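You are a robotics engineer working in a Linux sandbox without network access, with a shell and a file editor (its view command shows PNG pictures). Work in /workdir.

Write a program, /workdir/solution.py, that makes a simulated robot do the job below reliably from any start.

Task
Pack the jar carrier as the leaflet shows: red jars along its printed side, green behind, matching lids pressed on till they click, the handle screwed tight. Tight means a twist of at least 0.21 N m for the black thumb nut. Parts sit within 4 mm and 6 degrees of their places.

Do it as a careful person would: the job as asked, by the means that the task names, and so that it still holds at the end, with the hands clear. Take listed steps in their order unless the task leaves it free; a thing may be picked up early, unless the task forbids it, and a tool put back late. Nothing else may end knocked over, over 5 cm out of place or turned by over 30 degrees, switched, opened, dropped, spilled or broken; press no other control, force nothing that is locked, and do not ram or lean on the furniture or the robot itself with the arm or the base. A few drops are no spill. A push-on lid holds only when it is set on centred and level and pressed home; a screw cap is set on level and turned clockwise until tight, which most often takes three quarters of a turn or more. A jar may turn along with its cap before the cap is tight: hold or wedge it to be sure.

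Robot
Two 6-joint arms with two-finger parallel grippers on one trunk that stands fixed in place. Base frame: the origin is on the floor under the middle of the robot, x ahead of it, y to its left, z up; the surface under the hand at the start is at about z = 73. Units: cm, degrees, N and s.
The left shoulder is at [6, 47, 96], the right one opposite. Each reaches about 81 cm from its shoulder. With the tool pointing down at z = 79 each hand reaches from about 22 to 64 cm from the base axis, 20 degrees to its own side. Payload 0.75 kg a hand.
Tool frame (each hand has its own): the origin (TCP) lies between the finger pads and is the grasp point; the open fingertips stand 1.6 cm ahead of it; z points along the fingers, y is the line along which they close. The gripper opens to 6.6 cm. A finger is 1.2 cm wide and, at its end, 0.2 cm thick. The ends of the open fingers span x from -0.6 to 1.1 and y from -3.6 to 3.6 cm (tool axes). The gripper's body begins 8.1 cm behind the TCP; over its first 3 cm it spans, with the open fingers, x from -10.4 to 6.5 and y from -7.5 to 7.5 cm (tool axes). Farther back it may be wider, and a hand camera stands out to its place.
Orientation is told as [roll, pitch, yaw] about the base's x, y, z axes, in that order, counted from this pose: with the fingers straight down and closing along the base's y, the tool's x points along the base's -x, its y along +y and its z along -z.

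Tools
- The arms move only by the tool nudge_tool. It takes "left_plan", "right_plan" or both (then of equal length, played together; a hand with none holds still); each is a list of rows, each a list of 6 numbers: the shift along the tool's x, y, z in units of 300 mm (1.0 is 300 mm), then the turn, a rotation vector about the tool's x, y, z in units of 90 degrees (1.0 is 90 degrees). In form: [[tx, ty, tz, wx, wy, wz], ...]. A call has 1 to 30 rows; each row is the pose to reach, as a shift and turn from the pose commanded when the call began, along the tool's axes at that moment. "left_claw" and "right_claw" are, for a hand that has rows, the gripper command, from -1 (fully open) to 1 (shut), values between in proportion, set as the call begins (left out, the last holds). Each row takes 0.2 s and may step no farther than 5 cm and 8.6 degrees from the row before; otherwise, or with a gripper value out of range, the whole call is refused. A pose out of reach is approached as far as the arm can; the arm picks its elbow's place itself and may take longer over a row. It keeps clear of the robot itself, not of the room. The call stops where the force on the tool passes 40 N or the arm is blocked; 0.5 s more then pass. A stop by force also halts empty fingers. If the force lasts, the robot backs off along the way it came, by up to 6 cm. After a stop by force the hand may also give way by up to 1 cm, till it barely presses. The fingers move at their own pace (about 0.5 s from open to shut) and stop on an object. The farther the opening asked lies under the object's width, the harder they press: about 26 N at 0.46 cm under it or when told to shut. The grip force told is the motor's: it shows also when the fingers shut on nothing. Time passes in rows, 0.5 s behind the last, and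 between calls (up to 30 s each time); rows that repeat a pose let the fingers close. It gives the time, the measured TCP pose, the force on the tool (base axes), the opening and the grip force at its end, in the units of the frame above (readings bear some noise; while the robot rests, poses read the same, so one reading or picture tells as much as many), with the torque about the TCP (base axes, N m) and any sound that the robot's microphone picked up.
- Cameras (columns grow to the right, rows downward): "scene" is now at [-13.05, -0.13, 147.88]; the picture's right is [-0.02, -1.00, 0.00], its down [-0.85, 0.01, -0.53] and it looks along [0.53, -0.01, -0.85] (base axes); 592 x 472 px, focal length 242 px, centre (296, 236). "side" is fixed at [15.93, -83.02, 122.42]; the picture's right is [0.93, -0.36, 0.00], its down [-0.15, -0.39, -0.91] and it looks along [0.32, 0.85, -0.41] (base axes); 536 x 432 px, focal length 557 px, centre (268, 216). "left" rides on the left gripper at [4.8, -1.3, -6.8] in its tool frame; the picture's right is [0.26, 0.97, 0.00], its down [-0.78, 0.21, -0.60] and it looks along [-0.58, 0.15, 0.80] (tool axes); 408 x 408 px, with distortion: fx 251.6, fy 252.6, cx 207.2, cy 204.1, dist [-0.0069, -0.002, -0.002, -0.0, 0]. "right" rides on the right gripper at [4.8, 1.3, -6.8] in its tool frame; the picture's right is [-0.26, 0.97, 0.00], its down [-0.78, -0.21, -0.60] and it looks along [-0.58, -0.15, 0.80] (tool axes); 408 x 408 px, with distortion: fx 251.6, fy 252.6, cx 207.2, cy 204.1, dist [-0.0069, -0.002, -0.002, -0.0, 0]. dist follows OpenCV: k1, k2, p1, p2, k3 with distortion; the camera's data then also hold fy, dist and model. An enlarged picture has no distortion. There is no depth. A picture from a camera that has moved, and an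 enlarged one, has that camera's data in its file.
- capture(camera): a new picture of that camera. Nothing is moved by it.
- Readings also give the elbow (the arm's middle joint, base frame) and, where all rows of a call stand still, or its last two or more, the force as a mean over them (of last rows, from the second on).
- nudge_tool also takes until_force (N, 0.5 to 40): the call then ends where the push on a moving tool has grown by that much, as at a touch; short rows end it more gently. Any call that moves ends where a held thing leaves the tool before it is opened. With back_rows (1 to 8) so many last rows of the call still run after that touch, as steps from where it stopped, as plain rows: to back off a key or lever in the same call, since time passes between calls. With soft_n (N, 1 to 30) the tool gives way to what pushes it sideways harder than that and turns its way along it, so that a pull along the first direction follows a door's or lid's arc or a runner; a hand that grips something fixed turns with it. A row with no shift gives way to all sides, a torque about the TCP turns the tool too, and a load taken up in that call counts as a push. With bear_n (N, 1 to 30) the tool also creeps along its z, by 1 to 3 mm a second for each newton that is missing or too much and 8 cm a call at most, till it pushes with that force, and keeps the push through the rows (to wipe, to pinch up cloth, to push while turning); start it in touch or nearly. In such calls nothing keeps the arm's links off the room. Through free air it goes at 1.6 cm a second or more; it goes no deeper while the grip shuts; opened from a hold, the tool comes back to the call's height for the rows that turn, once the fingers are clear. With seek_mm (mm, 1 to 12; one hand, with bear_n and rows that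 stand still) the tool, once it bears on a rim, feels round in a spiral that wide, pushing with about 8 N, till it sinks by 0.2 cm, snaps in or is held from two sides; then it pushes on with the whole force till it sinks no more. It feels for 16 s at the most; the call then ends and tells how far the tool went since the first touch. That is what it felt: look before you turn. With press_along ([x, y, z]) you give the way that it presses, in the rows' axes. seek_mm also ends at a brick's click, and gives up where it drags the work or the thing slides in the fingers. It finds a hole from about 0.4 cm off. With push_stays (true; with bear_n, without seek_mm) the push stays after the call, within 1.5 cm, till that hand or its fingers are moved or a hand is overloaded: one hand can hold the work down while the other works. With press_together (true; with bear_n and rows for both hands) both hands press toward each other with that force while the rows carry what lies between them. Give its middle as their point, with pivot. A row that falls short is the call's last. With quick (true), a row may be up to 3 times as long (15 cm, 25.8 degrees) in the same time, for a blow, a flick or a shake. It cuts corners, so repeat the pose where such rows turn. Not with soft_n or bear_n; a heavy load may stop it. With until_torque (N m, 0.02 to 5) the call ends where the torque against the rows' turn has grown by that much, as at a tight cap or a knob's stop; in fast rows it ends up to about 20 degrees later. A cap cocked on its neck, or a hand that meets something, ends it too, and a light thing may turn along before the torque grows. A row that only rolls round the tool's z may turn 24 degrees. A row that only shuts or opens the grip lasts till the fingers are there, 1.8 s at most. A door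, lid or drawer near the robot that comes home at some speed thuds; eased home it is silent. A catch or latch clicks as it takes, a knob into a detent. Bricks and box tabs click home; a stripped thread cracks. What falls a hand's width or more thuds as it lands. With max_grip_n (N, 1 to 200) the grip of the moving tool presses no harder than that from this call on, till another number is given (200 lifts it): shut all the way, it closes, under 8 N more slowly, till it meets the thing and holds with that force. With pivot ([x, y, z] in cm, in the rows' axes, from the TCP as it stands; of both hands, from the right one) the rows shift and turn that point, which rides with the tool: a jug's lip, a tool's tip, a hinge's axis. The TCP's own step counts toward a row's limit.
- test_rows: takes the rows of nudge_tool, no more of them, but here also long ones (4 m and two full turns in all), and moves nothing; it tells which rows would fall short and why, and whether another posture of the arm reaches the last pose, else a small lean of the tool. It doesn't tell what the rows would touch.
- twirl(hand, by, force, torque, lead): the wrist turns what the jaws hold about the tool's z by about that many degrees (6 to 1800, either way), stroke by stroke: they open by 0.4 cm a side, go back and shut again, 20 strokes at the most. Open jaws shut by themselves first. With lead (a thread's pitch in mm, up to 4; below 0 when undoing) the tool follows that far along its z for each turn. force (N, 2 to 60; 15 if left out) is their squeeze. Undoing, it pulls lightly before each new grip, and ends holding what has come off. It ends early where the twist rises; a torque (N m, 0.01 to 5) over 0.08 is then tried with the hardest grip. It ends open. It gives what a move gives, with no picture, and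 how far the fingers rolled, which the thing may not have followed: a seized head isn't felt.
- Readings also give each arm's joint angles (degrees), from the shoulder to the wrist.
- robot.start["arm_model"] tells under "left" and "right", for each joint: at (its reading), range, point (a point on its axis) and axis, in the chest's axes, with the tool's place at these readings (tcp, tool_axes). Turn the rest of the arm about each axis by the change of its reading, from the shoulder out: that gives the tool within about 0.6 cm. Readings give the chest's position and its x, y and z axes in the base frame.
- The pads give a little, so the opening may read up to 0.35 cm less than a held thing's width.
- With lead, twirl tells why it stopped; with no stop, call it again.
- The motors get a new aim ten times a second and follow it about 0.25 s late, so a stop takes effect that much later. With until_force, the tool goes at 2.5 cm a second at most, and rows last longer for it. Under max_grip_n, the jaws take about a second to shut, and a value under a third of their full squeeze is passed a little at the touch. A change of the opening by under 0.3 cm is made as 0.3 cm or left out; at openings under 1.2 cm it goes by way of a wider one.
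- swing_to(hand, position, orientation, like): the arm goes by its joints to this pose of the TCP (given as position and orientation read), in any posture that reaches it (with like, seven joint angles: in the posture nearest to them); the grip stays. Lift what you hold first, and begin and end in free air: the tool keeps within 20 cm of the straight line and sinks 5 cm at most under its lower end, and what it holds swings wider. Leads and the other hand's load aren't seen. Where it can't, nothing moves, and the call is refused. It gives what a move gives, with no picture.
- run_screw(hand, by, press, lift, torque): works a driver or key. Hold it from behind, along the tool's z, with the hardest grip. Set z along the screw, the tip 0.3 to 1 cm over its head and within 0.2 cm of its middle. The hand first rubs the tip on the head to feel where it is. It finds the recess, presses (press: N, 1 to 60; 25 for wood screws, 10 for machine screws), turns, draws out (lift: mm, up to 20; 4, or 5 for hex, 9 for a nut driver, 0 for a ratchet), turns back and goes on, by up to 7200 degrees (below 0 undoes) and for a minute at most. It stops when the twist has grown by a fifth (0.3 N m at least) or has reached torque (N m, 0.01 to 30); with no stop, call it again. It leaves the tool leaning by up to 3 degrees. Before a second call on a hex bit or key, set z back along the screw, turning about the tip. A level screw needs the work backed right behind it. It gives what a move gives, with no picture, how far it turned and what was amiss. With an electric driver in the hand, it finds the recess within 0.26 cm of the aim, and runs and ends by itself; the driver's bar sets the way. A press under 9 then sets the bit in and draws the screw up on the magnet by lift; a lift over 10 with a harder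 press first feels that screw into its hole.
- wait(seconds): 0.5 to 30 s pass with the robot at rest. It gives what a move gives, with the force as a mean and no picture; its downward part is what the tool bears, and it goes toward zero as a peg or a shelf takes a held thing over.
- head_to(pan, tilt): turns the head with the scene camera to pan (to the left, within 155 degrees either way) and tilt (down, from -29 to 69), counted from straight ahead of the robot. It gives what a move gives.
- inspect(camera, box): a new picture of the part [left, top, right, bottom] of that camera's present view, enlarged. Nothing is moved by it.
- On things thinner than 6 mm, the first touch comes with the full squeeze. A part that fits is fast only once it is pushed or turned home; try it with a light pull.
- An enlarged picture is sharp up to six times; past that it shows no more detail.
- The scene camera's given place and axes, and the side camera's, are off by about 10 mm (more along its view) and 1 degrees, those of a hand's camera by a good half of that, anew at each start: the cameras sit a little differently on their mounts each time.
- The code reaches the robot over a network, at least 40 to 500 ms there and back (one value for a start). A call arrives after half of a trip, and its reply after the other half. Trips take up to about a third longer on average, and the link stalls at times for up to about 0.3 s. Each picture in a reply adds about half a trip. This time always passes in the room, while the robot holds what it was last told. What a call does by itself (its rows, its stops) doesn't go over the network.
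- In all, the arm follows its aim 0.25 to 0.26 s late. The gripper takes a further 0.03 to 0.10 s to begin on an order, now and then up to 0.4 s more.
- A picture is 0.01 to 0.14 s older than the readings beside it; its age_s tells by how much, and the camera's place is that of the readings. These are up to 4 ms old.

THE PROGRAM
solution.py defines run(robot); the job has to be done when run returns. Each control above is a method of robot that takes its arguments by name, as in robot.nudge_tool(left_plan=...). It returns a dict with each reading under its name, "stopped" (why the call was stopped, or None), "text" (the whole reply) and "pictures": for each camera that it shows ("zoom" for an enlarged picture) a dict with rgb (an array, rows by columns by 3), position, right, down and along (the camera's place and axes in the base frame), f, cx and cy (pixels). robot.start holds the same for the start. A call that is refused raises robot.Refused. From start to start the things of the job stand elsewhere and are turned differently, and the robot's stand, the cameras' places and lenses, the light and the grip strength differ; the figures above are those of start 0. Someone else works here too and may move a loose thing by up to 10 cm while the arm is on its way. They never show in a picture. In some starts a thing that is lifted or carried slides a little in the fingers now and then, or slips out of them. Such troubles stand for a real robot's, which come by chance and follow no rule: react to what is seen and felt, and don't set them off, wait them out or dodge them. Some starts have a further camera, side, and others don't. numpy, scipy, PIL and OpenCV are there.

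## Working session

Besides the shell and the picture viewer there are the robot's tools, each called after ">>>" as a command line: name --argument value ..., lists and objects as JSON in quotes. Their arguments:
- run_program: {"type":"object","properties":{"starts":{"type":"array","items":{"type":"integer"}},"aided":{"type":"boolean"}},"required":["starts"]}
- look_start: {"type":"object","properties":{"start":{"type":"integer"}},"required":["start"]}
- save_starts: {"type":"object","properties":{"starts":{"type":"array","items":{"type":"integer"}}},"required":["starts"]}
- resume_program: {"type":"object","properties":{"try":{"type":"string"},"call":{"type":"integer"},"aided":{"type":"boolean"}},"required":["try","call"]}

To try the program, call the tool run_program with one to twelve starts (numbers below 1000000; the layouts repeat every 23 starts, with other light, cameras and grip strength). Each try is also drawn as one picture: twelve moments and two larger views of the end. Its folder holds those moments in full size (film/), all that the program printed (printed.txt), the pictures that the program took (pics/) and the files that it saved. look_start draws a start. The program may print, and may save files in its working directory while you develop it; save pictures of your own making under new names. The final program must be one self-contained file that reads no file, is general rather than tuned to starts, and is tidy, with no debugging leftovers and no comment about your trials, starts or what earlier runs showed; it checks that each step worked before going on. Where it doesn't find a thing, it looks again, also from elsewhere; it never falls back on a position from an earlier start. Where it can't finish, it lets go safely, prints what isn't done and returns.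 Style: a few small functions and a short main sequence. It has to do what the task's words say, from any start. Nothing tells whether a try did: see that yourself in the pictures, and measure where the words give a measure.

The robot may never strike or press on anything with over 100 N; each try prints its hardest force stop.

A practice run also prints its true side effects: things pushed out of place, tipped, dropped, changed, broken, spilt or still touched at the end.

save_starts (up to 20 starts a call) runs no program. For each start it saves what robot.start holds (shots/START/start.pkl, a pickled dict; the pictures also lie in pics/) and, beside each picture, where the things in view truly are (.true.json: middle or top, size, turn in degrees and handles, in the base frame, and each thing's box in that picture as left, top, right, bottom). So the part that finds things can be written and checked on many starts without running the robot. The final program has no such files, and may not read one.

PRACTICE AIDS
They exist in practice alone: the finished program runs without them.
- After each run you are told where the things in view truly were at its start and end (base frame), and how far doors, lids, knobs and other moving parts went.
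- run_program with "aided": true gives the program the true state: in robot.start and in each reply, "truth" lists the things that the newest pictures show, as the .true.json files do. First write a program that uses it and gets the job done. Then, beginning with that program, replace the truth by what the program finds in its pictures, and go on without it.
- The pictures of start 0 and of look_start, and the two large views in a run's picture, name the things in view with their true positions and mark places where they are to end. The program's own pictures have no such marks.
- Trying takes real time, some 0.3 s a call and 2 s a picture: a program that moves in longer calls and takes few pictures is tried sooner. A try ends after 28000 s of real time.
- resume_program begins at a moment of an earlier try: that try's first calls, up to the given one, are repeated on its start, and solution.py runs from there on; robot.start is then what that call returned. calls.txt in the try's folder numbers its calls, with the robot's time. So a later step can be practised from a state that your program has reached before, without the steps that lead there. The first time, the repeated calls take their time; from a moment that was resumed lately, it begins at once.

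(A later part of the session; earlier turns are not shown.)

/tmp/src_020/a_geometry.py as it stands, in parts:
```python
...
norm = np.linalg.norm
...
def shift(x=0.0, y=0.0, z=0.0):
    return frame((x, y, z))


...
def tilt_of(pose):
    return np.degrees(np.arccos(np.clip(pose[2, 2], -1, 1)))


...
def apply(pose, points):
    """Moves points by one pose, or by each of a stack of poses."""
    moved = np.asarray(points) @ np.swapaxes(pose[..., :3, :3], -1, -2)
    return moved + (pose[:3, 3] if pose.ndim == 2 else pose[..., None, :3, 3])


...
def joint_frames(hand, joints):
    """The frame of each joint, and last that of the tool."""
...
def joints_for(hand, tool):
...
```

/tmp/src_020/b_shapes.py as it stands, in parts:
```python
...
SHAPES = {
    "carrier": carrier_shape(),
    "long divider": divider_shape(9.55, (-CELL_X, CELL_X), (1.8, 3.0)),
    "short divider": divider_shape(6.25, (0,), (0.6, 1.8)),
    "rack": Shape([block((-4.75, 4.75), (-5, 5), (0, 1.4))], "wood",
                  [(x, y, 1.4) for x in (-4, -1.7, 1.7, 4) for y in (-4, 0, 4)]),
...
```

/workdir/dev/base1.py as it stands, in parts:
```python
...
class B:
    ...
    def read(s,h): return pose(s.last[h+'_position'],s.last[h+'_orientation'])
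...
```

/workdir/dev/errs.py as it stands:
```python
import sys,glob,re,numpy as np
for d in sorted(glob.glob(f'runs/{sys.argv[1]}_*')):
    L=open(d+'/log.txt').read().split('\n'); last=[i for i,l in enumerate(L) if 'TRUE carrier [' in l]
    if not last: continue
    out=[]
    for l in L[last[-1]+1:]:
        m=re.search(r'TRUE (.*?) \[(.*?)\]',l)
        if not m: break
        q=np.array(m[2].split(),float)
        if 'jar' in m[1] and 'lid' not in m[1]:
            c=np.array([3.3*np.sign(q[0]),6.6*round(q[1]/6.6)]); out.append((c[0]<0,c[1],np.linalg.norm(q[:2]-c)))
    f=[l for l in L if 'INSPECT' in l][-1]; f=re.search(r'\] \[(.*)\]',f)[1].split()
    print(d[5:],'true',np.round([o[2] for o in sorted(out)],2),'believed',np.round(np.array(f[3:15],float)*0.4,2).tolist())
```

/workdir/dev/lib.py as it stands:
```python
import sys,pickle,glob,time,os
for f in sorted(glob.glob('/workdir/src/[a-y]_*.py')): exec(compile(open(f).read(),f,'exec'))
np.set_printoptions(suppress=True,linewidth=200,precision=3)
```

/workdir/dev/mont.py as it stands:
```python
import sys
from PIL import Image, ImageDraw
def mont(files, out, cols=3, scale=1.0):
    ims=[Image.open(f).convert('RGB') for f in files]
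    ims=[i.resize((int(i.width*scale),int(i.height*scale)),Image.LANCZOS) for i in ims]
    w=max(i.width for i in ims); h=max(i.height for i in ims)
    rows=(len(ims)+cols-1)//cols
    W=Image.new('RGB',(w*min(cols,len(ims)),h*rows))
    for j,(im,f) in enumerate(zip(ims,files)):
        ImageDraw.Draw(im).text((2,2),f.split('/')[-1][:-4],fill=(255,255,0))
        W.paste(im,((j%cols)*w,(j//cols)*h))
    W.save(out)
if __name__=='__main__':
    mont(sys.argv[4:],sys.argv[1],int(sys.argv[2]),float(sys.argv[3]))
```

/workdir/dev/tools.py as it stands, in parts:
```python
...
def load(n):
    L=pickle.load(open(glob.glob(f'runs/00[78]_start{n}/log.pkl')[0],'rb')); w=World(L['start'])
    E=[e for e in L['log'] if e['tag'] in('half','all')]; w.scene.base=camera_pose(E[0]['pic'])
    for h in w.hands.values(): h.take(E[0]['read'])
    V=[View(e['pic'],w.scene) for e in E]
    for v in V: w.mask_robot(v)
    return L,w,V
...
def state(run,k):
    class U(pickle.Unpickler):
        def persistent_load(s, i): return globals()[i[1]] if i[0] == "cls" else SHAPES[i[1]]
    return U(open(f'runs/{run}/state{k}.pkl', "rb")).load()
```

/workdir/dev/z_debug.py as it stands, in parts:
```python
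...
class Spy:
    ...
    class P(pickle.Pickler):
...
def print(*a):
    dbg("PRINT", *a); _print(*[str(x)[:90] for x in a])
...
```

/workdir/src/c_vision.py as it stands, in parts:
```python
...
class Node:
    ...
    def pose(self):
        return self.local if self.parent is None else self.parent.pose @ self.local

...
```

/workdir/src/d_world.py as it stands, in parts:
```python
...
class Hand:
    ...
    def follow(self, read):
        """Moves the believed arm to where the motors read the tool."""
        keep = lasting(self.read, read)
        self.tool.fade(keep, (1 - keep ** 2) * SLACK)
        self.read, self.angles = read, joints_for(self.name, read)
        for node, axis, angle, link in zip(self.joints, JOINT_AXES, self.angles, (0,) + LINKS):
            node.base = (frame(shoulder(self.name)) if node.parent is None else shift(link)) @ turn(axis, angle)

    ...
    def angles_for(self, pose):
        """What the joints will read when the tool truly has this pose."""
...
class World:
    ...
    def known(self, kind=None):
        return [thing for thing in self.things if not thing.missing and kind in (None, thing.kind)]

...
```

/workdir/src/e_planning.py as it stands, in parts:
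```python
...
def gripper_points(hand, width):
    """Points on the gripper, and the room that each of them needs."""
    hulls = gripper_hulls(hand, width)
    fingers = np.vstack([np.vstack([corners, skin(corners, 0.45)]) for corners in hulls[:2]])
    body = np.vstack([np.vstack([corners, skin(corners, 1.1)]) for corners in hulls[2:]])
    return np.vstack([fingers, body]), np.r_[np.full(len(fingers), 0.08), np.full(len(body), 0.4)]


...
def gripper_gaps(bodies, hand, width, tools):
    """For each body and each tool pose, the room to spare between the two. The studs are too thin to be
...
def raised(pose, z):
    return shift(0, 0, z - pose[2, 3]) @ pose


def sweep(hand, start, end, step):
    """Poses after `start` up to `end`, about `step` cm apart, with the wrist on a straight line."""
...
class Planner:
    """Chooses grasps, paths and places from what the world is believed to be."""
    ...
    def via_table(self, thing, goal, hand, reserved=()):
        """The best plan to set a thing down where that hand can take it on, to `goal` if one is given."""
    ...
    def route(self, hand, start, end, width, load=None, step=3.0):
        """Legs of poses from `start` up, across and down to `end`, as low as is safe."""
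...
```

View /tmp/m.png

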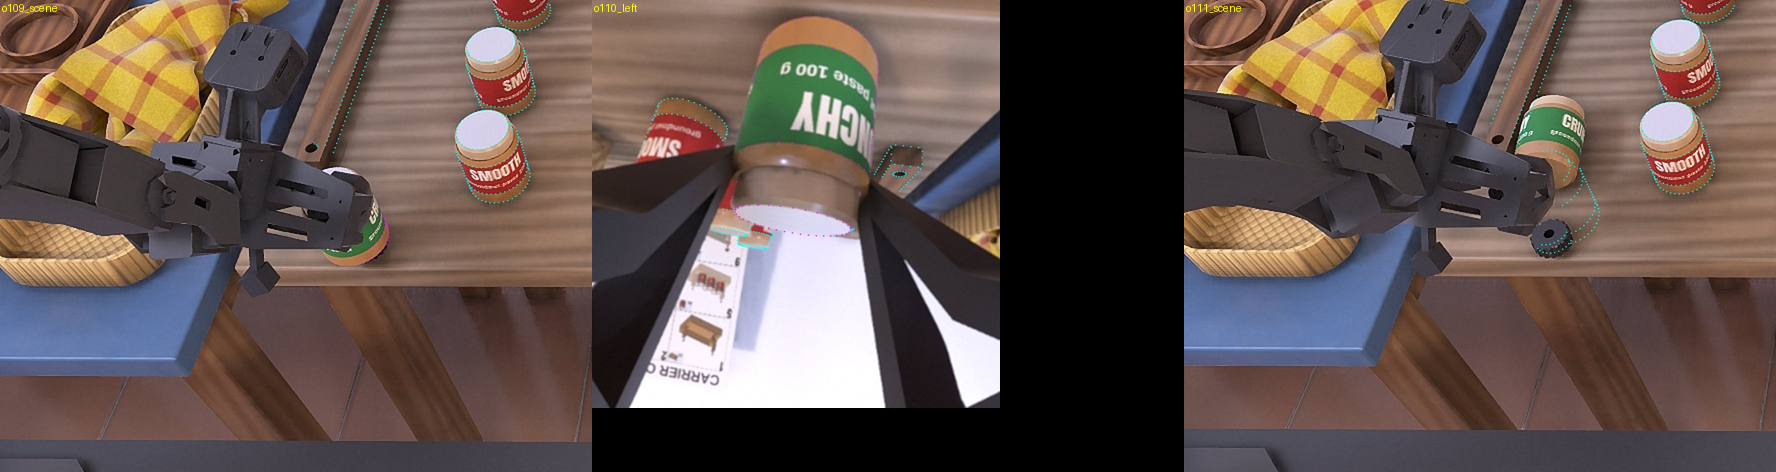

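```bash
cd /workdir && grep "PUT_ON_TABLE" runs/021_start17/log.txt | tr '\n' ';'; echo; grep -m1 -B9 "did not close" runs/021_start13/log.txt | cut -c1-180; echo ..; grep -m1 -B7 -A1 "met something" runs/021_start13/log.txt | cut -c1-180;  echo ..; grep -m1 -B5 "carrier is not where" runs/021_start13/log.txt | cut -c1-200; echo == 19; grep -m1 -B5 "did not close" runs/021_start19/log.txt | cut -c1-180; echo == 16; grep "TRUE short\|INSPECT" runs/021_start16/log.txt | cut -c1-130 | head -6; python3 dev/errs.py 021 | cut -c1-150
```

```text
  20   43.6 PUT_ON_TABLE [ 36. -19.  73.];  59  116.8 PUT_ON_TABLE [59. 25. 73.];
 351  590.1   look#167 right mean 0.90 n1 green lid 0.90 d[-0.02 -0.02  0.01] 
 352  592.5  move r [2, 2] to [ 70.82 -22.32  76.4 ] lean 38 err [0.01 0.49 0.81] 1.0 dq [ 0.43 -0.62 -0.21 -0.33  0.47 -0.3 ] F [-5.5, -1.2, 8.5] w 6.58
 353  592.5   look#168 right mean 0.93 n1 green lid 0.93 d[ 0. -0. -0.] 
 354  594.8  move r [2, 2] to [ 70.82 -22.33  76.4 ] lean 38 err [0.2  0.61 0.91] 1.6 dq [ 0.42 -0.61 -0.06 -0.34 -0.6  -0.25] F [-9.1, -1.5, 13.3] w 6.58
 355  594.8   look#169 right mean 0.90 n1 green lid 0.90 d[ 0.02 -0.01  0.01] 
 356  597.1  move r [2, 2] to [ 70.85 -22.34  76.4 ] lean 38 err [0.19 0.58 0.91] 1.3 dq [ 0.39 -0.55 -0.28 -0.14 -0.23 -0.22] F [-6.8, 1.0, 13.4] w 6.58
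 357  597.1   look#170 right mean 0.90 n1 green lid 0.90 d[ 0.   -0.01  0.  ] 
 358  600.0  move r [2, 5] to [ 70.85 -22.35  74.9 ] lean 38 err [0.73 1.07 2.58] 3.0 dq [ 0.58 -1.48 -1.09  0.01 -0.15 -0.98] F [-9.7, 1.8, 21.8] w 6.58
 359  601.6  grip r (0,) w 0.0 f 23.9 F [-7.9, 1.7, 21.5]
 359  601.6 PRINT Looking again: the fingers did not close on the green lid
..
 375  625.4  move r [2, 2] to [ 70.82 -22.32  76.4 ] lean 38 err [0.31 0.37 0.94] 1.1 dq [ 0.16 -0.47 -0.52  0.18 -0.08 -0.48] F [-9.4, -0.2, 18.4] w 6.58
 376  625.4   look#178 right mean 0.96 n1 green lid 0.96 d[ 0.   -0.04 -0.  ] 
 377  628.2  move r [2, 5] to [ 70.83 -22.36  74.9 ] lean 38 err [0.59 0.89 2.53] 2.9 dq [ 0.56 -1.86 -0.29 -0.59 -0.3  -0.63] F [-9.3, 0.9, 25.5] w 6.58
 378  630.1  grip r (0,) w 0.0 f 21.8 F [-5.6, 1.3, 24.4]
 378  630.1 PRINT Looking again: the fingers did not close on the green lid
 378  630.1 CLEAR_HANDS
 379  631.6  grip r (1.0,) w 1.0 f 0.0 F [-6.5, 2.4, 24.4]
 380  633.2 PRINT Looking again: the hand met something
 380  633.2 CLEAR_HANDS
..
 653 1091.7 PULL [44.  5. 73.]
 654 1115.5  move l [7] to [ 30.  38. 100.] lean 40 err [-0.39  0.02  0.22] 1.3 dq [-0.38 -1.96  0.76  0.63 -0.6  -0.96] F [2.6, -0.5, -0.2] w 3.67
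 656 1120.1  move r [10, 3] to [41.86 -4.62 81.22] lean 0 err [-0.31 -0.12  0.04] 0.3 dq [ 0.17 -0.89  1.65 -0.01 -0.93 -0.05] F [0.4, 1.3, 0.9] w 3.62
 657 1120.1   look#286 scene mean 0.91 n15 carrier -1.00 d[-0.01 -0.01  0.01] 
 658 1120.1   look#287 right mean 0.83 n2 carrier -1.00 d[ 0.07  0.05 -0.15] 
 658 1120.1 PRINT Looking again: the carrier is not where it was
== 19
 380  646.6   look#172 right mean 0.86 n1  
 381  649.2  move r [1, 3] to [ 69.22 -35.91  76.4 ] lean 27 err [0.13 0.09 0.27] 0.5 dq [-0.   -0.13 -0.25  0.26  0.06  0.11] F [-2.5, -0.3, 1.8] w 6.59
 382  649.2   look#173 right mean 0.88 n1 green lid 0.88 d[-0.02 -0.01  0.02] 
 383  651.5  move r [1, 3] to [ 69.21 -35.92  74.96] lean 27 err [0.28 0.02 1.28] 0.9 dq [ 0.01 -1.26  0.18 -0.14  0.24 -0.41] F [-7.7, -0.1, 11.9] w 6.59
 384  653.2  grip r (0,) w 0.0 f 20.9 F [-3.4, -0.5, 10.5]
 384  653.2 PRINT Looking again: the fingers did not close on the green lid
== 16
 171  325.1    TRUE short divider [0.09 3.21 2.6 ] yaw -90.0 tilt 0 [73.8, 77.4]
 171  325.1    TRUE short divider [-0.02 -3.42  2.6 ] yaw -90.0 tilt 0 [73.8, 77.4]
 173  330.2 INSPECT [] [0.29 0.12 0.27  inf  inf  inf  inf  inf  inf  inf  inf  inf  inf  inf  inf  inf  inf  inf]
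 347  641.9    TRUE short divider [-0.01  3.22  2.6 ] yaw -90.0 tilt 0 [73.8, 77.4]
 347  641.9    TRUE short divider [-0.02 -3.42  2.6 ] yaw -90.0 tilt 0 [73.8, 77.4]
 349  647.3 INSPECT [] [0.43 0.17 0.26 0.2  0.3  0.25 0.29 0.12 0.32  inf  inf  inf  inf  inf  inf  inf  inf  inf]
021_start1 true [] believed [inf, inf, inf, inf, inf, inf, inf, inf, inf, inf, inf, inf]
021_start11 true [0.06 0.11 0.26 0.19 0.23 0.28] believed [0.03, 0.09, 0.11, 0.17, 0.21, 0.22, 0.04, 0.03, 0.14, 0.16, 0.19, 0.22]
021_start13 true [0.16 0.13 0.09 0.09 0.13 0.07] believed [0.15, 0.06, 0.1, 0.12, 0.16, 0.1, 0.16, 0.06, 0.09, 0.12, 0.13, 0.1]
021_start15 true [0.26 0.06 0.11 0.04 0.14 0.12] believed [0.19, 0.08, 0.11, 0.11, 0.17, 0.11, inf, inf, inf, inf, inf, inf]
021_start16 true [0.09 0.11 0.18 0.09 0.09 0.18] believed [0.1, 0.08, 0.2, 0.12, 0.08, 0.16, 0.1, 0.07, 0.17, 0.09, 0.1, 0.14]
021_start17 true [] believed [inf, inf, inf, inf, inf, inf, inf, inf, inf, inf, inf, inf]
021_start18 true [0.14 0.01 0.18 0.04 0.01 0.04] believed [0.06, 0.05, 0.13, 0.04, 0.02, 0.02, 0.06, 0.04, 0.13, 0.04, 0.04, 0.04]
021_start19 true [0.16 0.22 0.2  0.09 0.13 0.07] believed [0.1, 0.13, 0.17, 0.13, 0.14, 0.06, 0.1, 0.12, 0.17, 0.13, 0.13, 0.05]
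021_start5 true [] believed [inf, inf, inf, inf, inf, inf, inf, inf, inf, inf, inf, inf]
021_start6 true [0.08 0.24 0.22 0.05 0.2  0.31] believed [0.13, 0.13, 0.05, 0.12, 0.1, 0.14, 0.13, 0.14, 0.08, 0.11, 0.12, 0.17]
021_start8 true [0.11 0.2  0.25 0.25 0.19 0.26] believed [0.08, 0.16, 0.13, 0.19, 0.07, 0.08, 0.05, 0.13, 0.16, 0.17, 0.09, 0.12]
```

```bash
cd /workdir && grep "TRUE short" runs/021_start16/log.txt | cut -c1-130 | tail -4; grep -B3 -A14 "PICK green jar" runs/021_start17/log.txt | tail -n 6 | cut -c1-150; grep -m1 -B14 "no loose green" runs/021_start17/log.txt | cut -c1-170 | head -16; grep "PICK\|PULL\|SURVEY" runs/021_start17/log.txt | cut -c1-90 | head -14; python3 dev/mont.py /tmp/m.png 3 0.5 $(ls runs/021_start13/o16[3-9]_scene.jpg | tail -1) $(ls runs/021_start19/o1[67]*_scene.jpg | sed -n '/o17[0-2]/p' | tail -1) runs/021_start17/o001_scene.jpg
```

```text
 543  977.4    TRUE short divider [-0.01  3.22  2.6 ] yaw -90.0 tilt 0 [73.8, 77.4]
 543  977.4    TRUE short divider [ 0.08 -3.44  2.6 ] yaw -81.0 tilt 0 [73.8, 77.4]
 744 1397.8    TRUE short divider [-0.02  3.21  2.6 ] yaw -91.0 tilt 0 [73.8, 77.4]
 744 1397.8    TRUE short divider [ 0.   -3.41  2.6 ] yaw -82.0 tilt 0 [73.8, 77.4]
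 290  544.9   look#142 left mean 0.94 n1 green jar 0.94 d[-0.02 -0.01 -0.01] 
 291  547.1  move l [2, 2] to [70.58 20.89 81.78] lean 43 err [ 0.09 -0.02  0.25] 0.5 dq [-0.12 -0.26  0.07  0.58 -0.34 -0.81] F [-4.4, 1.3, 1.2] w 6.
 292  547.1   look#143 left mean 0.91 n1 green jar 0.91 d[-0.03  0.02  0.  ] 
 293  550.0  move l [1, 6] to [70.56 20.91 78.98] lean 43 err [ 0.03 -0.14  0.26] 0.3 dq [-0.13 -0.16 -0.13  0.24  0.05 -0.14] F [-2.2, 0.0, 1.3] w 6.
 294  551.3  grip l (0,) w 4.88 f 33.1 F [-6.7, 2.0, 1.8]
 294  551.3 BRING carrier [3.3 0.  0.8]
 299  560.2   look#146 left mean 0.79 n5 green jar 0.86 d[-0.   -0.01 -0.  ] tilt 0.5; carrier -1.00 d[-0.02 -0.04  0.02] 
 299  560.2 SEAT carrier [3.3 0.  0.8]
 300  564.3  move l [10] to [43.26 -1.83 80.05] lean 43 err [ 0.1  -0.16  0.11] 0.9 dq [ 0.15 -0.1  -0.14 -0.32 -0.5  -0.23] F [-1.2, 1.7, -0.6] w 4.88
 301  565.5  press l 3 err [ 0.02 -0.14  0.03] 0.3 dq [-0.08  0.24 -0.45  0.13  0.15  0.22] F [-2.5, 4.4, 6.1] T [-0.15, 0.07, -0.03] w 4.88
 302  566.4  press l 1.5 err [ 0.04 -0.09 -0.02] 0.4 dq [-0.    0.12 -0.15  0.12 -0.14  0.24] F [-0.5, 1.7, 4.0] T [0.01, 0.17, 0.02] w 4.88
 302  566.4 CENTRE [3.3 0.  0.8]
 303  566.4   look#147 left mean 0.82 n4 green jar 0.87 d[-0.03 -0.01  0.01] tilt 0.2 
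 303  566.4 RELEASE carrier
 304  569.4  grip l (5.88,) w 5.87 f 0.0 F [0.8, -0.1, -0.4]
 305  571.1  move l [5] to [43.32 -1.97 83.71] lean 44 err [-0.09 -0.03 -0.48] 0.9 dq [ 0.01  0.84 -1.02 -0.92  0.64  0.73] F [0.2, 0.2, -1.9] w 5.87
 306  571.1   look#148 scene mean 0.96 n7 green jar -1.00 d[ 0.01  0.03 -0.  ] 
 307  571.1   look#149 left mean 0.84 n5 green jar 0.99 d[-0.09 -0.01  0.04] 
 307  571.1    FAULTS [0.34 0.21 0.35 0.19 0.44]
 307  571.1 STEP 5 green jar
 307  571.1 PRINT Looking again: no loose green jar is to be seen
   7    6.3 SURVEY lacking []
   9    6.3 PICK nut right at [34.48 -1.67] cost 0.0 lean 0 tcp [-0.    0.    2.15]
  28   54.2 PICK nut left at [37.75  9.89] cost 0.5 lean 0 tcp [-0.    0.    2.15]
  36   71.9 SURVEY lacking ['jar']
  38   76.3 SURVEY lacking ['jar']
  41   82.2 SURVEY lacking ['jar']
  44   88.6 SURVEY lacking ['jar']
  47   95.5 SURVEY lacking ['jar']
  47   95.5 PICK nut left at [38.15  8.66] cost 1.5 lean 0 tcp [-0.    0.    2.15]
  67  130.6 PULL [41. -1. 73.]
  84  158.7 PICK long divider right at [ 48.05 -30.22] cost 4.0 lean 0 tcp [ 0.   -1.85  3
 125  229.2 PICK short divider right at [ 41.06 -30.26] cost 5.1 lean 8 tcp [ 0.   -2.99  
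 156  293.0 PICK short divider right at [ 44.23 -30.24] cost 5.1 lean 8 tcp [ 0.   -2.99  
 185  354.6 PICK long divider left at [40.76 -1.59] cost 4.2 lean 15 tcp [-0.    0.89  3.5
```

View /tmp/m.png

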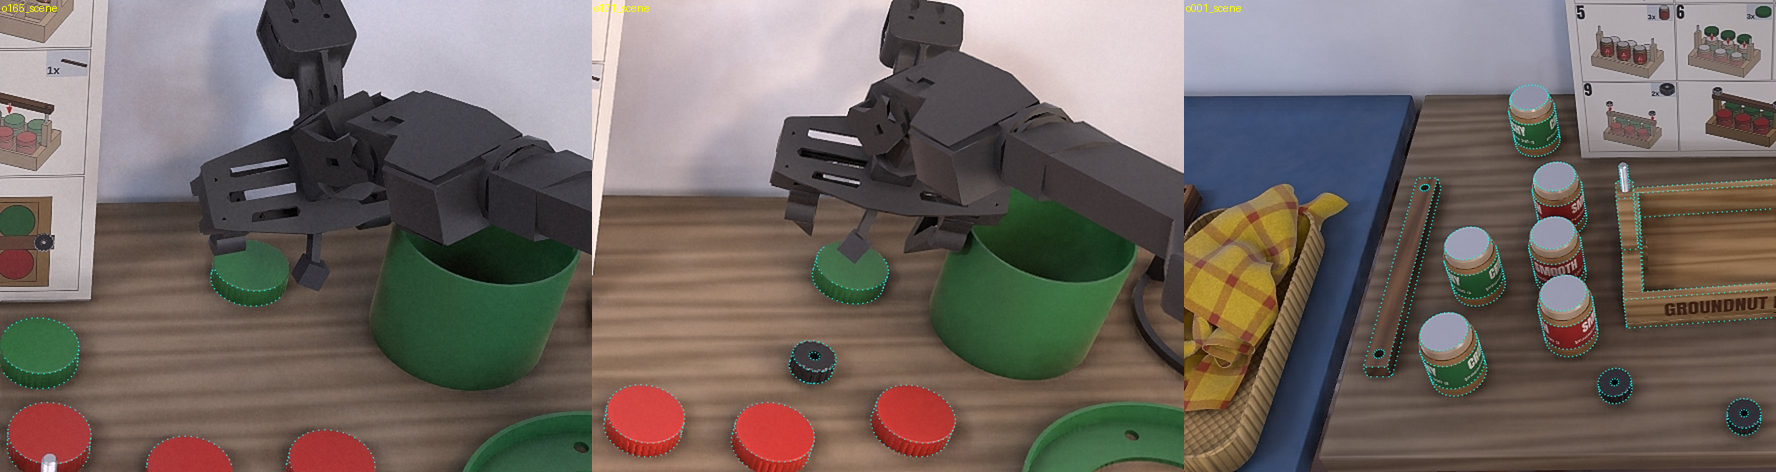

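```bash
cd /workdir && sed -n '/PICK nut left at \[37.75/,/SURVEY/p' runs/021_start17/log.txt | cut -c1-170; awk '/STEP 9 /,/STEP 15/' runs/021_start16/log.txt | grep "STEP\|press r\|CENTRE\|PRINT\|INSPECT" | sed 's/dq \[[^]]*\]//; s/T \[.*//' | grep -v "r 5 \|r 1.0 \|CENTRE" | cut -c13-140; python3 dev/mont.py /tmp/m.png 3 0.5 runs/021_start17/o012_scene.jpg runs/021_start17/o014_scene.jpg $(ls runs/021_start16/o*scene.jpg | tail -1); ls runs/021_start17/o01*.jpg | tr '\n' ' ' | sed 's,runs/021_start17/,,g'
```

```text
  28   54.2 PICK nut left at [37.75  9.89] cost 0.5 lean 0 tcp [-0.    0.    2.15]
  29   61.0  move r [8] to [ 30. -38. 100.] lean 40 err [-0.24 -0.16  0.35] 0.9 dq [-0.5  -1.05 -0.01 -0.29  0.68 -0.38] F [-0.6, 0.4, -1.1] w 3.7
  30   65.8  move l [9, 1] to [37.75  9.89 78.4 ] lean 0 err [-0.33 -0.06 -0.01] 0.3 dq [-0.26 -0.34  0.7  -0.26 -0.49 -0.04] F [1.0, 0.1, 1.4] w 4.29
  31   65.8   look#13 scene mean 0.66 n3 nut 0.91 d[ 0.14 -1.02 -0.01] LOW green jar:0.06
  32   65.8   look#14 left mean 0.85 n4  
  32   65.8 PRINT Looking again: the nut is not where it was
  32   65.8 CLEAR_HANDS
  33   71.9  move l [10] to [ 30.  38. 100.] lean 40 err [-0.01  0.19  0.57] 1.3 dq [ 0.37 -1.12 -0.34  0.34  0.31  0.03] F [-0.7, -0.4, -1.8] w 4.29
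  33   71.9 FIND_THINGS
  36   71.9   look#15 scene mean 0.91 n20 red jar 0.92 d[-0.02 -0.   -0.01]; green jar 0.94 d[-0.01 -0.01 -0.01]; green jar 0.17 d[ 0.    0.   -0.01] LOW green jar:0.17
  36   71.9   look#16 scene mean 0.95 n19 red jar 0.92 d[ 0.  0. -0.]; green jar 0.94 d[ 0.  0. -0.]; green jar 0.90 d[ 0.    0.   -0.01] 
  36   71.9 SURVEY lacking ['jar']
STEP 9 green lid
 press r 16 err [-0.05 -0.02  0.06] 0.2  F [-1.1, -3.1, 11.3] 
 press r 21 err [-0.04 -0.01  0.05] 0.4  F [-0.9, -1.1, 17.8] 
 press r 26 err [-0.01 -0.02 -0.03] 0.3  F [-1.2, -2.7, 31.2] 
STEP 10 green lid
 press r 16 err [-0.16 -0.07 -0.02] 0.4  F [1.9, 2.8, 9.9] 
 press r 21 err [-0.11  0.02 -0.12] 0.8  F [-0.3, -0.7, 22.1] 
STEP 11 green lid
 press r 16 err [ 0.05 -0.02 -0.05] 0.2  F [-1.8, 0.6, 16.7] 
STEP 12 red lid
 press r 16 err [ 0.07 -0.03  0.02] 0.2  F [-1.0, -1.0, 19.8] 
STEP 13 red lid
 press r 16 err [ 0.01  0.02 -0.02] 0.1  F [-2.6, -2.6, 19.7] 
STEP 14 red lid
 press r 16 err [ 0.05 -0.06  0.1 ] 0.3  F [-2.0, -2.1, 9.3] 
 press r 21 err [ 0.05 -0.08  0.08] 0.2  F [1.1, 0.2, 15.2] 
 press r 26 err [ 0.03 -0.01 -0.  ] 0.3  F [4.0, 5.8, 19.1] 
INSPEC
STEP 15  handle
o010_right.jpg o011_scene.jpg o012_right.jpg o013_scene.jpg o014_left.jpg o015_scene.jpg o016_scene.jpg o017_left.jpg o018_left.jpg o019_right.jpg Traceback (most recent call last):
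  File "/workdir/dev/mont.py", line 14, in <module>
    mont(sys.argv[4:],sys.argv[1],int(sys.argv[2]),float(sys.argv[3]))
    ~~~~^^^^^^^^^^^^^^^^^^^^^^^^^^^^^^^^^^^^^^^^^^^^^^^^^^^^^^^^^^^^^^
  File "/workdir/dev/mont.py", line 4, in mont
    ims=[Image.open(f).convert('RGB') for f in files]
         ~~~~~~~~~~^^^
    fp = builtins.open(filename, "rb")
FileNotFoundError: [Errno 2] No such file or directory: 'runs/021_start17/o012_scene.jpg'
```

View /tmp/m.png

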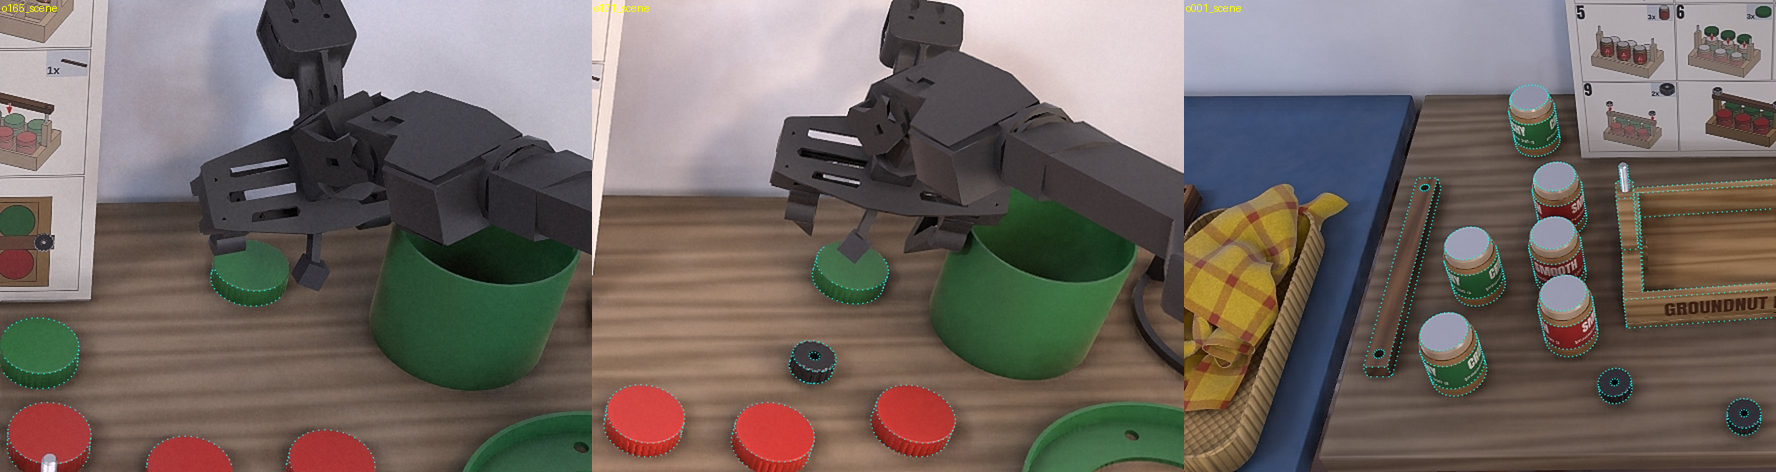

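```bash
cd /workdir && awk '/STEP 9 /,/STEP 15/' runs/021_start16/log.txt | grep "STEP\|PICK\|INSPECT" | cut -c1-120 | head -24; python3 dev/mont.py /tmp/m.png 3 0.45 runs/021_start17/o013_scene.jpg runs/021_start17/o015_scene.jpg $(ls runs/021_start16/o*scene.jpg | tail -1)
```

```text
 349  647.3 STEP 9 green lid
 349  647.3 PICK green lid right at [ 62.09 -18.71] cost 4.9 lean 27 tcp [-0.32  0.    1.96]
 378  694.7 STEP 10 green lid
 378  694.7 PICK green lid right at [ 64.15 -26.59] cost 3.7 lean 27 tcp [-0.32  0.    1.96]
 410  748.9 STEP 11 green lid
 410  748.9 PICK green lid right at [ 72.44 -32.98] cost 6.9 lean 38 tcp [-0.5  0.   1.9]
 444  806.2 STEP 12 red lid
 444  806.2 PICK red lid right at [ 54.19 -19.57] cost 1.8 lean 0 tcp [0.15 0.   1.85]
 472  853.9 STEP 13 red lid
 472  853.9 PICK red lid right at [ 54.75 -27.02] cost 1.3 lean 0 tcp [0.15 0.   1.85]
 495  897.5 PICK red lid right at [39.19 -2.32] cost 2.5 lean 0 tcp [0.15 0.   1.85]
 509  919.8 STEP 14 red lid
 509  919.8 PICK red lid right at [ 56.27 -34.1 ] cost 2.0 lean 8 tcp [0.01 0.   1.92]
 545  982.3 INSPECT [] [0.22 0.12 0.31 0.2  0.23 0.41 0.27 0.27 0.32 0.23 0.23 0.34 0.26 0.26 0.3   inf  inf  inf]
 545  982.3 STEP 15  handle
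```

View /tmp/m.png

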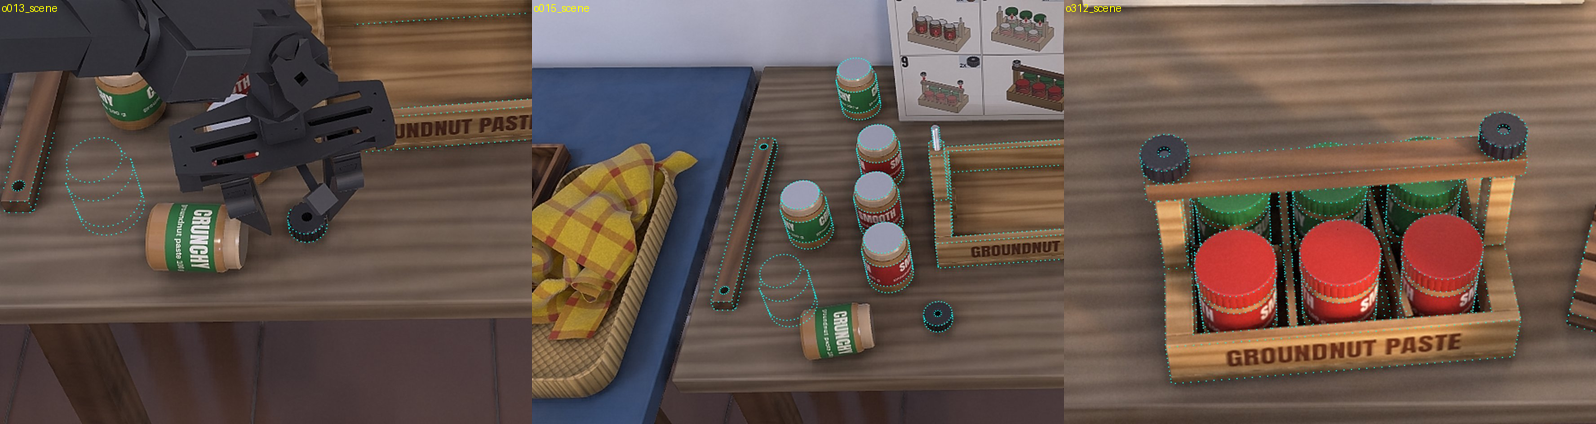

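```bash
cd /workdir && cat > /tmp/r.py <<'E'
exec(open('dev/tools.py').read())
np.set_printoptions(suppress=True,precision=1,linewidth=200)
st=state('021_start17',0); w=st['world']; P=Planner(w); h=w.hands['left']; w9=state('021_start17',4)['world']
nut=[t for t in w.known('nut') if t.pose[1,3]>5][0]; plan=P.via_table(nut,None,'left')
end=raised(plan.source@plan.grasp.tool,78.4); legs=P.route('left',h.tool.pose,end,6.6,None,4.0)
jar=[t for t in w.known('jar') if t.pose[0,3]<42 and t.pose[1,3]>20][0]; print(jar.pose[:3,3])
h9=w9.hands['left']
for p in legs[0]+legs[1]:
    q=h.angles_for(p); h9.follow(joint_frames('left',q)[-1]); t=h9.tool.pose
    print(p[:3,3],round(180-tilt_of(p)),q,gripper_gaps([(jar.shape,jar.pose)],'left',6.6,np.array([p,t]))[0],t[:3,3]-p[:3,3])
E
python3 /tmp/r.py; awk '/STEP 12 /,/STEP 14/' runs/021_start16/log.txt | grep -A12 "CENTRE" | sed 's/dq \[[^]]*\]//' | cut -c13-150 | sed -n 14,34p
```

```text
CENTRE [-3.3   0.    6.55]
  look#227 right mean 0.85 n8 red lid 0.90 d[-0.01 -0.02  0.01] tilt 0.7 
RELEASE red jar
 grip r (6.04,) w 6.05 f 0.2 F [0.5, -0.4, 0.7]
 move r [4] to [39.03 -1.65 84.12] lean 1 err [-0.09 -0.18 -0.56] 0.5  F [-0.8, 1.2, -4.2] w 6.03
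  look#228 scene mean 0.80 n9 red lid 0.69 d[ 0.36 -0.66  0.01] 
  look#229 right mean 0.56 n11 red lid 0.31 d[ 0.01 -0.   -0.01] LOW red jar:0.34 red jar:0.43 red lid:0.31 green lid:0.43 short divider:0
PICK red lid right at [39.19 -2.32] cost 2.5 lean 0 tcp [0.15 0.   1.85]
 move r [1] to [39.28 -2.2  84.63] lean 0 err [0.04 0.05 0.06] 0.4  F [-0.5, 0.7, -2.0] w 6.59
  look#230 scene mean 0.87 n10 red lid 0.94 d[-0.01 -0.34  0.01] 
  look#231 right mean 0.82 n14  LOW short divider:0.40
 move r [2, 3] to [39.26 -2.54 83.04] lean 0 err [0.16 0.09 0.18] 0.4  F [0.2, 0.9, 0.5] w 6.59
  look#232 right mean 0.76 n11 red lid 0.78 d[-0.03 -0.01 -0.02] LOW short divider:0.36

CENTRE [-3.3   0.    6.55]
  look#233 right mean 0.80 n8 red lid 0.79 d[ 0.03  0.05 -0.01] tilt 0.3 LOW red jar:0.45
 move r [6, 2] to [38.9  -1.64 81.45] lean 0 err [ 0.16 -0.07  0.01] 0.3  F [2.2, 2.4, 7.4] w 5.08
  look#234 right mean 0.76 n9 red lid 0.86 d[0.   0.   0.01] tilt 0.8 LOW red jar:0.41 short divider:0.27
RELEASE red jar
 grip r (6.08,) w 6.09 f 0.0 F [-1.4, -2.1, -0.1]Traceback (most recent call last):
  File "/tmp/r.py", line 6, in <module>
    jar=[t for t in w.known('jar') if t.pose[0,3]<42 and t.pose[1,3]>20][0]; print(jar.pose[:3,3])
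        ~~~~~~~~~~~~~~~~~~~~~~~~~~~~~~~~~~~~~~~~~~~~~~~~~~~~~~~~~~~~~~~~^^^
IndexError: list index out of range
```

```bash
cd /workdir && sed -i "s/^jar=.*; print(jar.pose\[:3,3\])/jar=min(w.known('jar'),key=lambda t:norm(t.pose[:2,3]-(39.9,24.1))); print(jar.pose[:3,3])/" /tmp/r.py && python3 /tmp/r.py; grep -B7 "look#227" runs/021_start16/log.txt | cut -c1-190; python3 dev/mont.py /tmp/m.png 3 0.45 runs/021_start16/o227_right.jpg runs/021_start16/o228_scene.jpg runs/021_start16/o229_right.jpg
```

```text
[50.3 23.9 73. ]
[32.7 36.4 97.9] 36 [  -0.4 -102.   125.3  -40.2   55.3   83.8] [2. 2.] [-0. -0.  0.]
[35.5 34.9 95.7] 32 [ -6.  -93.2 120.8 -36.7  50.2  80.1] [2. 2.] [-0. -0.  0.]
[38.3 33.4 93.6] 28 [-10.1 -84.6 115.1 -32.4  47.4  75.9] [2. 2.] [-0. -0.  0.]
[41.1 32.  91.6] 24 [-13.2 -76.3 108.2 -27.5  46.6  71.3] [2. 2.] [-0. -0.  0.]
[44.  30.7 89.6] 20 [-15.6 -68.2 100.4 -22.2  47.6  66.5] [2. 2.] [-0. -0.  0.]
[46.9 29.4 87.8] 16 [-17.6 -60.3  91.4 -17.   50.3  62.1] [2. 2.] [-0. -0.  0.]
[49.8 28.2 86. ] 12 [-19.2 -52.2  81.2 -12.1  54.5  58.3] [2. 2.] [-0.  0. -0.]
[52.8 27.  84.4] 8 [-20.5 -43.8  69.3  -7.8  60.2  55.3] [2. 2.] [-0.  0. -0.]
[55.9 25.9 82.8] 4 [-21.6 -34.5  54.8  -4.   67.8  53.3] [1.4 1.4] [-0.  0. -0.]
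[59.  24.8 81.4] 0 [-22.6 -22.7  34.8  -0.6  78.5  52.3] [2. 2.] [-0.1  0.  -0. ]
[59.  24.8 78.4] 0 [-22.6 -20.3  36.1  -0.6  74.9  52.3] [1.5 1.4] [-0.1  0.  -0. ]
 486  884.9   look#226 right mean 0.88 n8 red lid 0.88 d[0.02 0.01 0.01] tilt 0.2; red jar 0.92 d[-0.02 -0.   -0.02] 
 487  887.4  move r [4] to [38.83 -1.68 81.9 ] lean 1 err [-0.01 -0.02  0.05] 0.1 dq [-0.02 -0.09  0.08  0.03  0.02 -0.12] F [0.7, 1.4, 0.6] w 5.04
 488  889.0  press r 5 err [-0.   -0.04  0.07] 0.0 dq [-0.03 -0.12  0.11  0.04  0.02 -0.07] F [-2.0, -2.0, 10.7] T [-0.1, 0.13, 0.04] w 5.04
 489  891.1    TEXT nudge_tool heard: snap
 489  891.1  press r 16 err [ 0.01  0.02 -0.02] 0.1 dq [ 0.02  0.06 -0.08 -0.05  0.02  0.11] F [-2.6, -2.6, 19.7] T [0.07, 0.25, 0.1] w 5.04
 490  893.5  press r 1.0 err [0.08 0.11 0.02] 0.2 dq [-0.03  0.15 -0.33  0.1  -0.03  0.04] F [-1.0, -0.2, 5.1] T [0.04, 0.13, 0.04] w 5.04
 490  893.5 CENTRE [-3.3   0.    6.55]
 491  893.5   look#227 right mean 0.85 n8 red lid 0.90 d[-0.01 -0.02  0.01] tilt 0.7 
```

View /tmp/m.png

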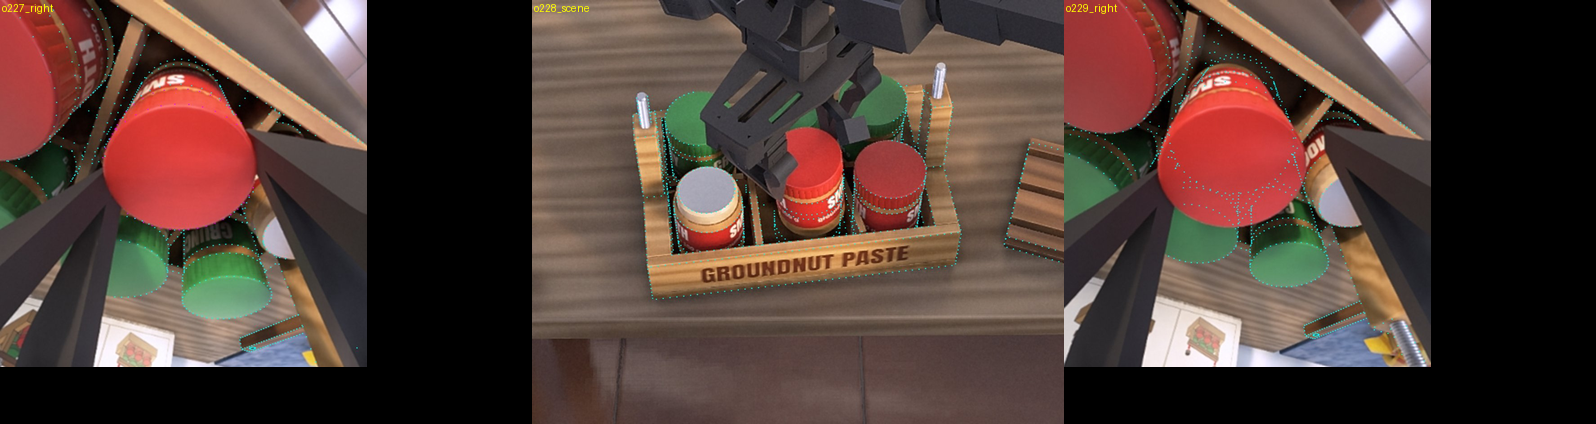

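```bash
cd /workdir && cat > /tmp/r.py <<'E'
exec(open('dev/tools.py').read())
np.set_printoptions(suppress=True,precision=1,linewidth=200)
a,b=(pickle.load(open(f'runs/021_start17/{n}.pkl','rb')) for n in('o012_right','o013_scene'))
start,end=a['tools']['left'][0],b['tools']['left'][0]
jar=[(SHAPES[k],p) for k,p,_ in a['things'] if k=='jar' and norm(p[:2,3]-(39.9,24.1))<2]
for z in (0,1.5):
  for p in sweep('left',start,shift(0,0,z)@end,4.0)[3:]:
    print(z,p[:3,3],round(180-tilt_of(p)),joints_for('left',p),gripper_gaps(jar,'left',6.6,p[None])[0], apply(p,gripper_points('left',6.6)[0])[:,2].min().round(1))
E
python3 /tmp/r.py; python3 - <<'E'
exec(open('/workdir/dev/lib.py').read()) if False else None
E
cd /workdir; grep "move l" runs/021_start17/log.txt | head -2 | cut -c1-150
```

```text
0 [36.  29.6 90. ] 23 [-29.7 -84.6 121.7  -1.6  29.8   2.6] [2.] 88.2
0 [36.7 27.1 87.8] 19 [-35.  -76.9 116.4   6.8  31.7 -16.8] [2.] 86.1
0 [37.1 24.3 85.8] 15 [-39.2 -69.3 110.   10.1  35.4 -31. ] [2.] 84.0
0 [37.3 21.2 83.8] 12 [-42.6 -61.8 102.5   9.8  40.  -41.6] [2.] 82.1
0 [37.4 17.8 81.9] 8 [-45.4 -54.4  94.    7.4  45.  -50. ] [1.7] 80.2
0 [37.4 14.  80.1] 4 [-47.7 -46.8  84.3   3.8  50.3 -57.4] [2.] 78.4
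0 [37.4  9.8 78.4] 0 [-49.7 -38.9  73.1  -0.3  55.7 -64.5] [2.] 76.8
1.5 [36.3 28.5 89.7] 21 [-32.2 -82.1 118.9   2.7  31.8  -6.6] [2.] 87.9
1.5 [36.9 25.5 87.5] 17 [-37.4 -73.7 112.4   8.8  35.3 -24.8] [2.] 85.8
1.5 [37.3 22.2 85.4] 13 [-41.6 -65.5 104.6   9.8  40.2 -37.9] [2.] 83.7
1.5 [37.4 18.6 83.5] 8 [-44.8 -57.4  95.5   7.8  45.7 -47.9] [2.] 81.8
1.5 [37.4 14.4 81.6] 4 [-47.5 -49.2  85.    4.1  51.6 -56.4] [2.] 80.0
1.5 [37.4  9.8 79.9] 0 [-49.7 -40.6  72.8  -0.3  57.6 -64.5] [2.] 78.3
  30   65.8  move l [9, 1] to [37.75  9.89 78.4 ] lean 0 err [-0.33 -0.06 -0.01] 0.3 dq [-0.26 -0.34  0.7  -0.26 -0.49 -0.04] F [1.0, 0.1, 1.4] w 4.29
  33   71.9  move l [10] to [ 30.  38. 100.] lean 40 err [-0.01  0.19  0.57] 1.3 dq [ 0.37 -1.12 -0.34  0.34  0.31  0.03] F [-0.7, -0.4, -1.8] w 4.29
```

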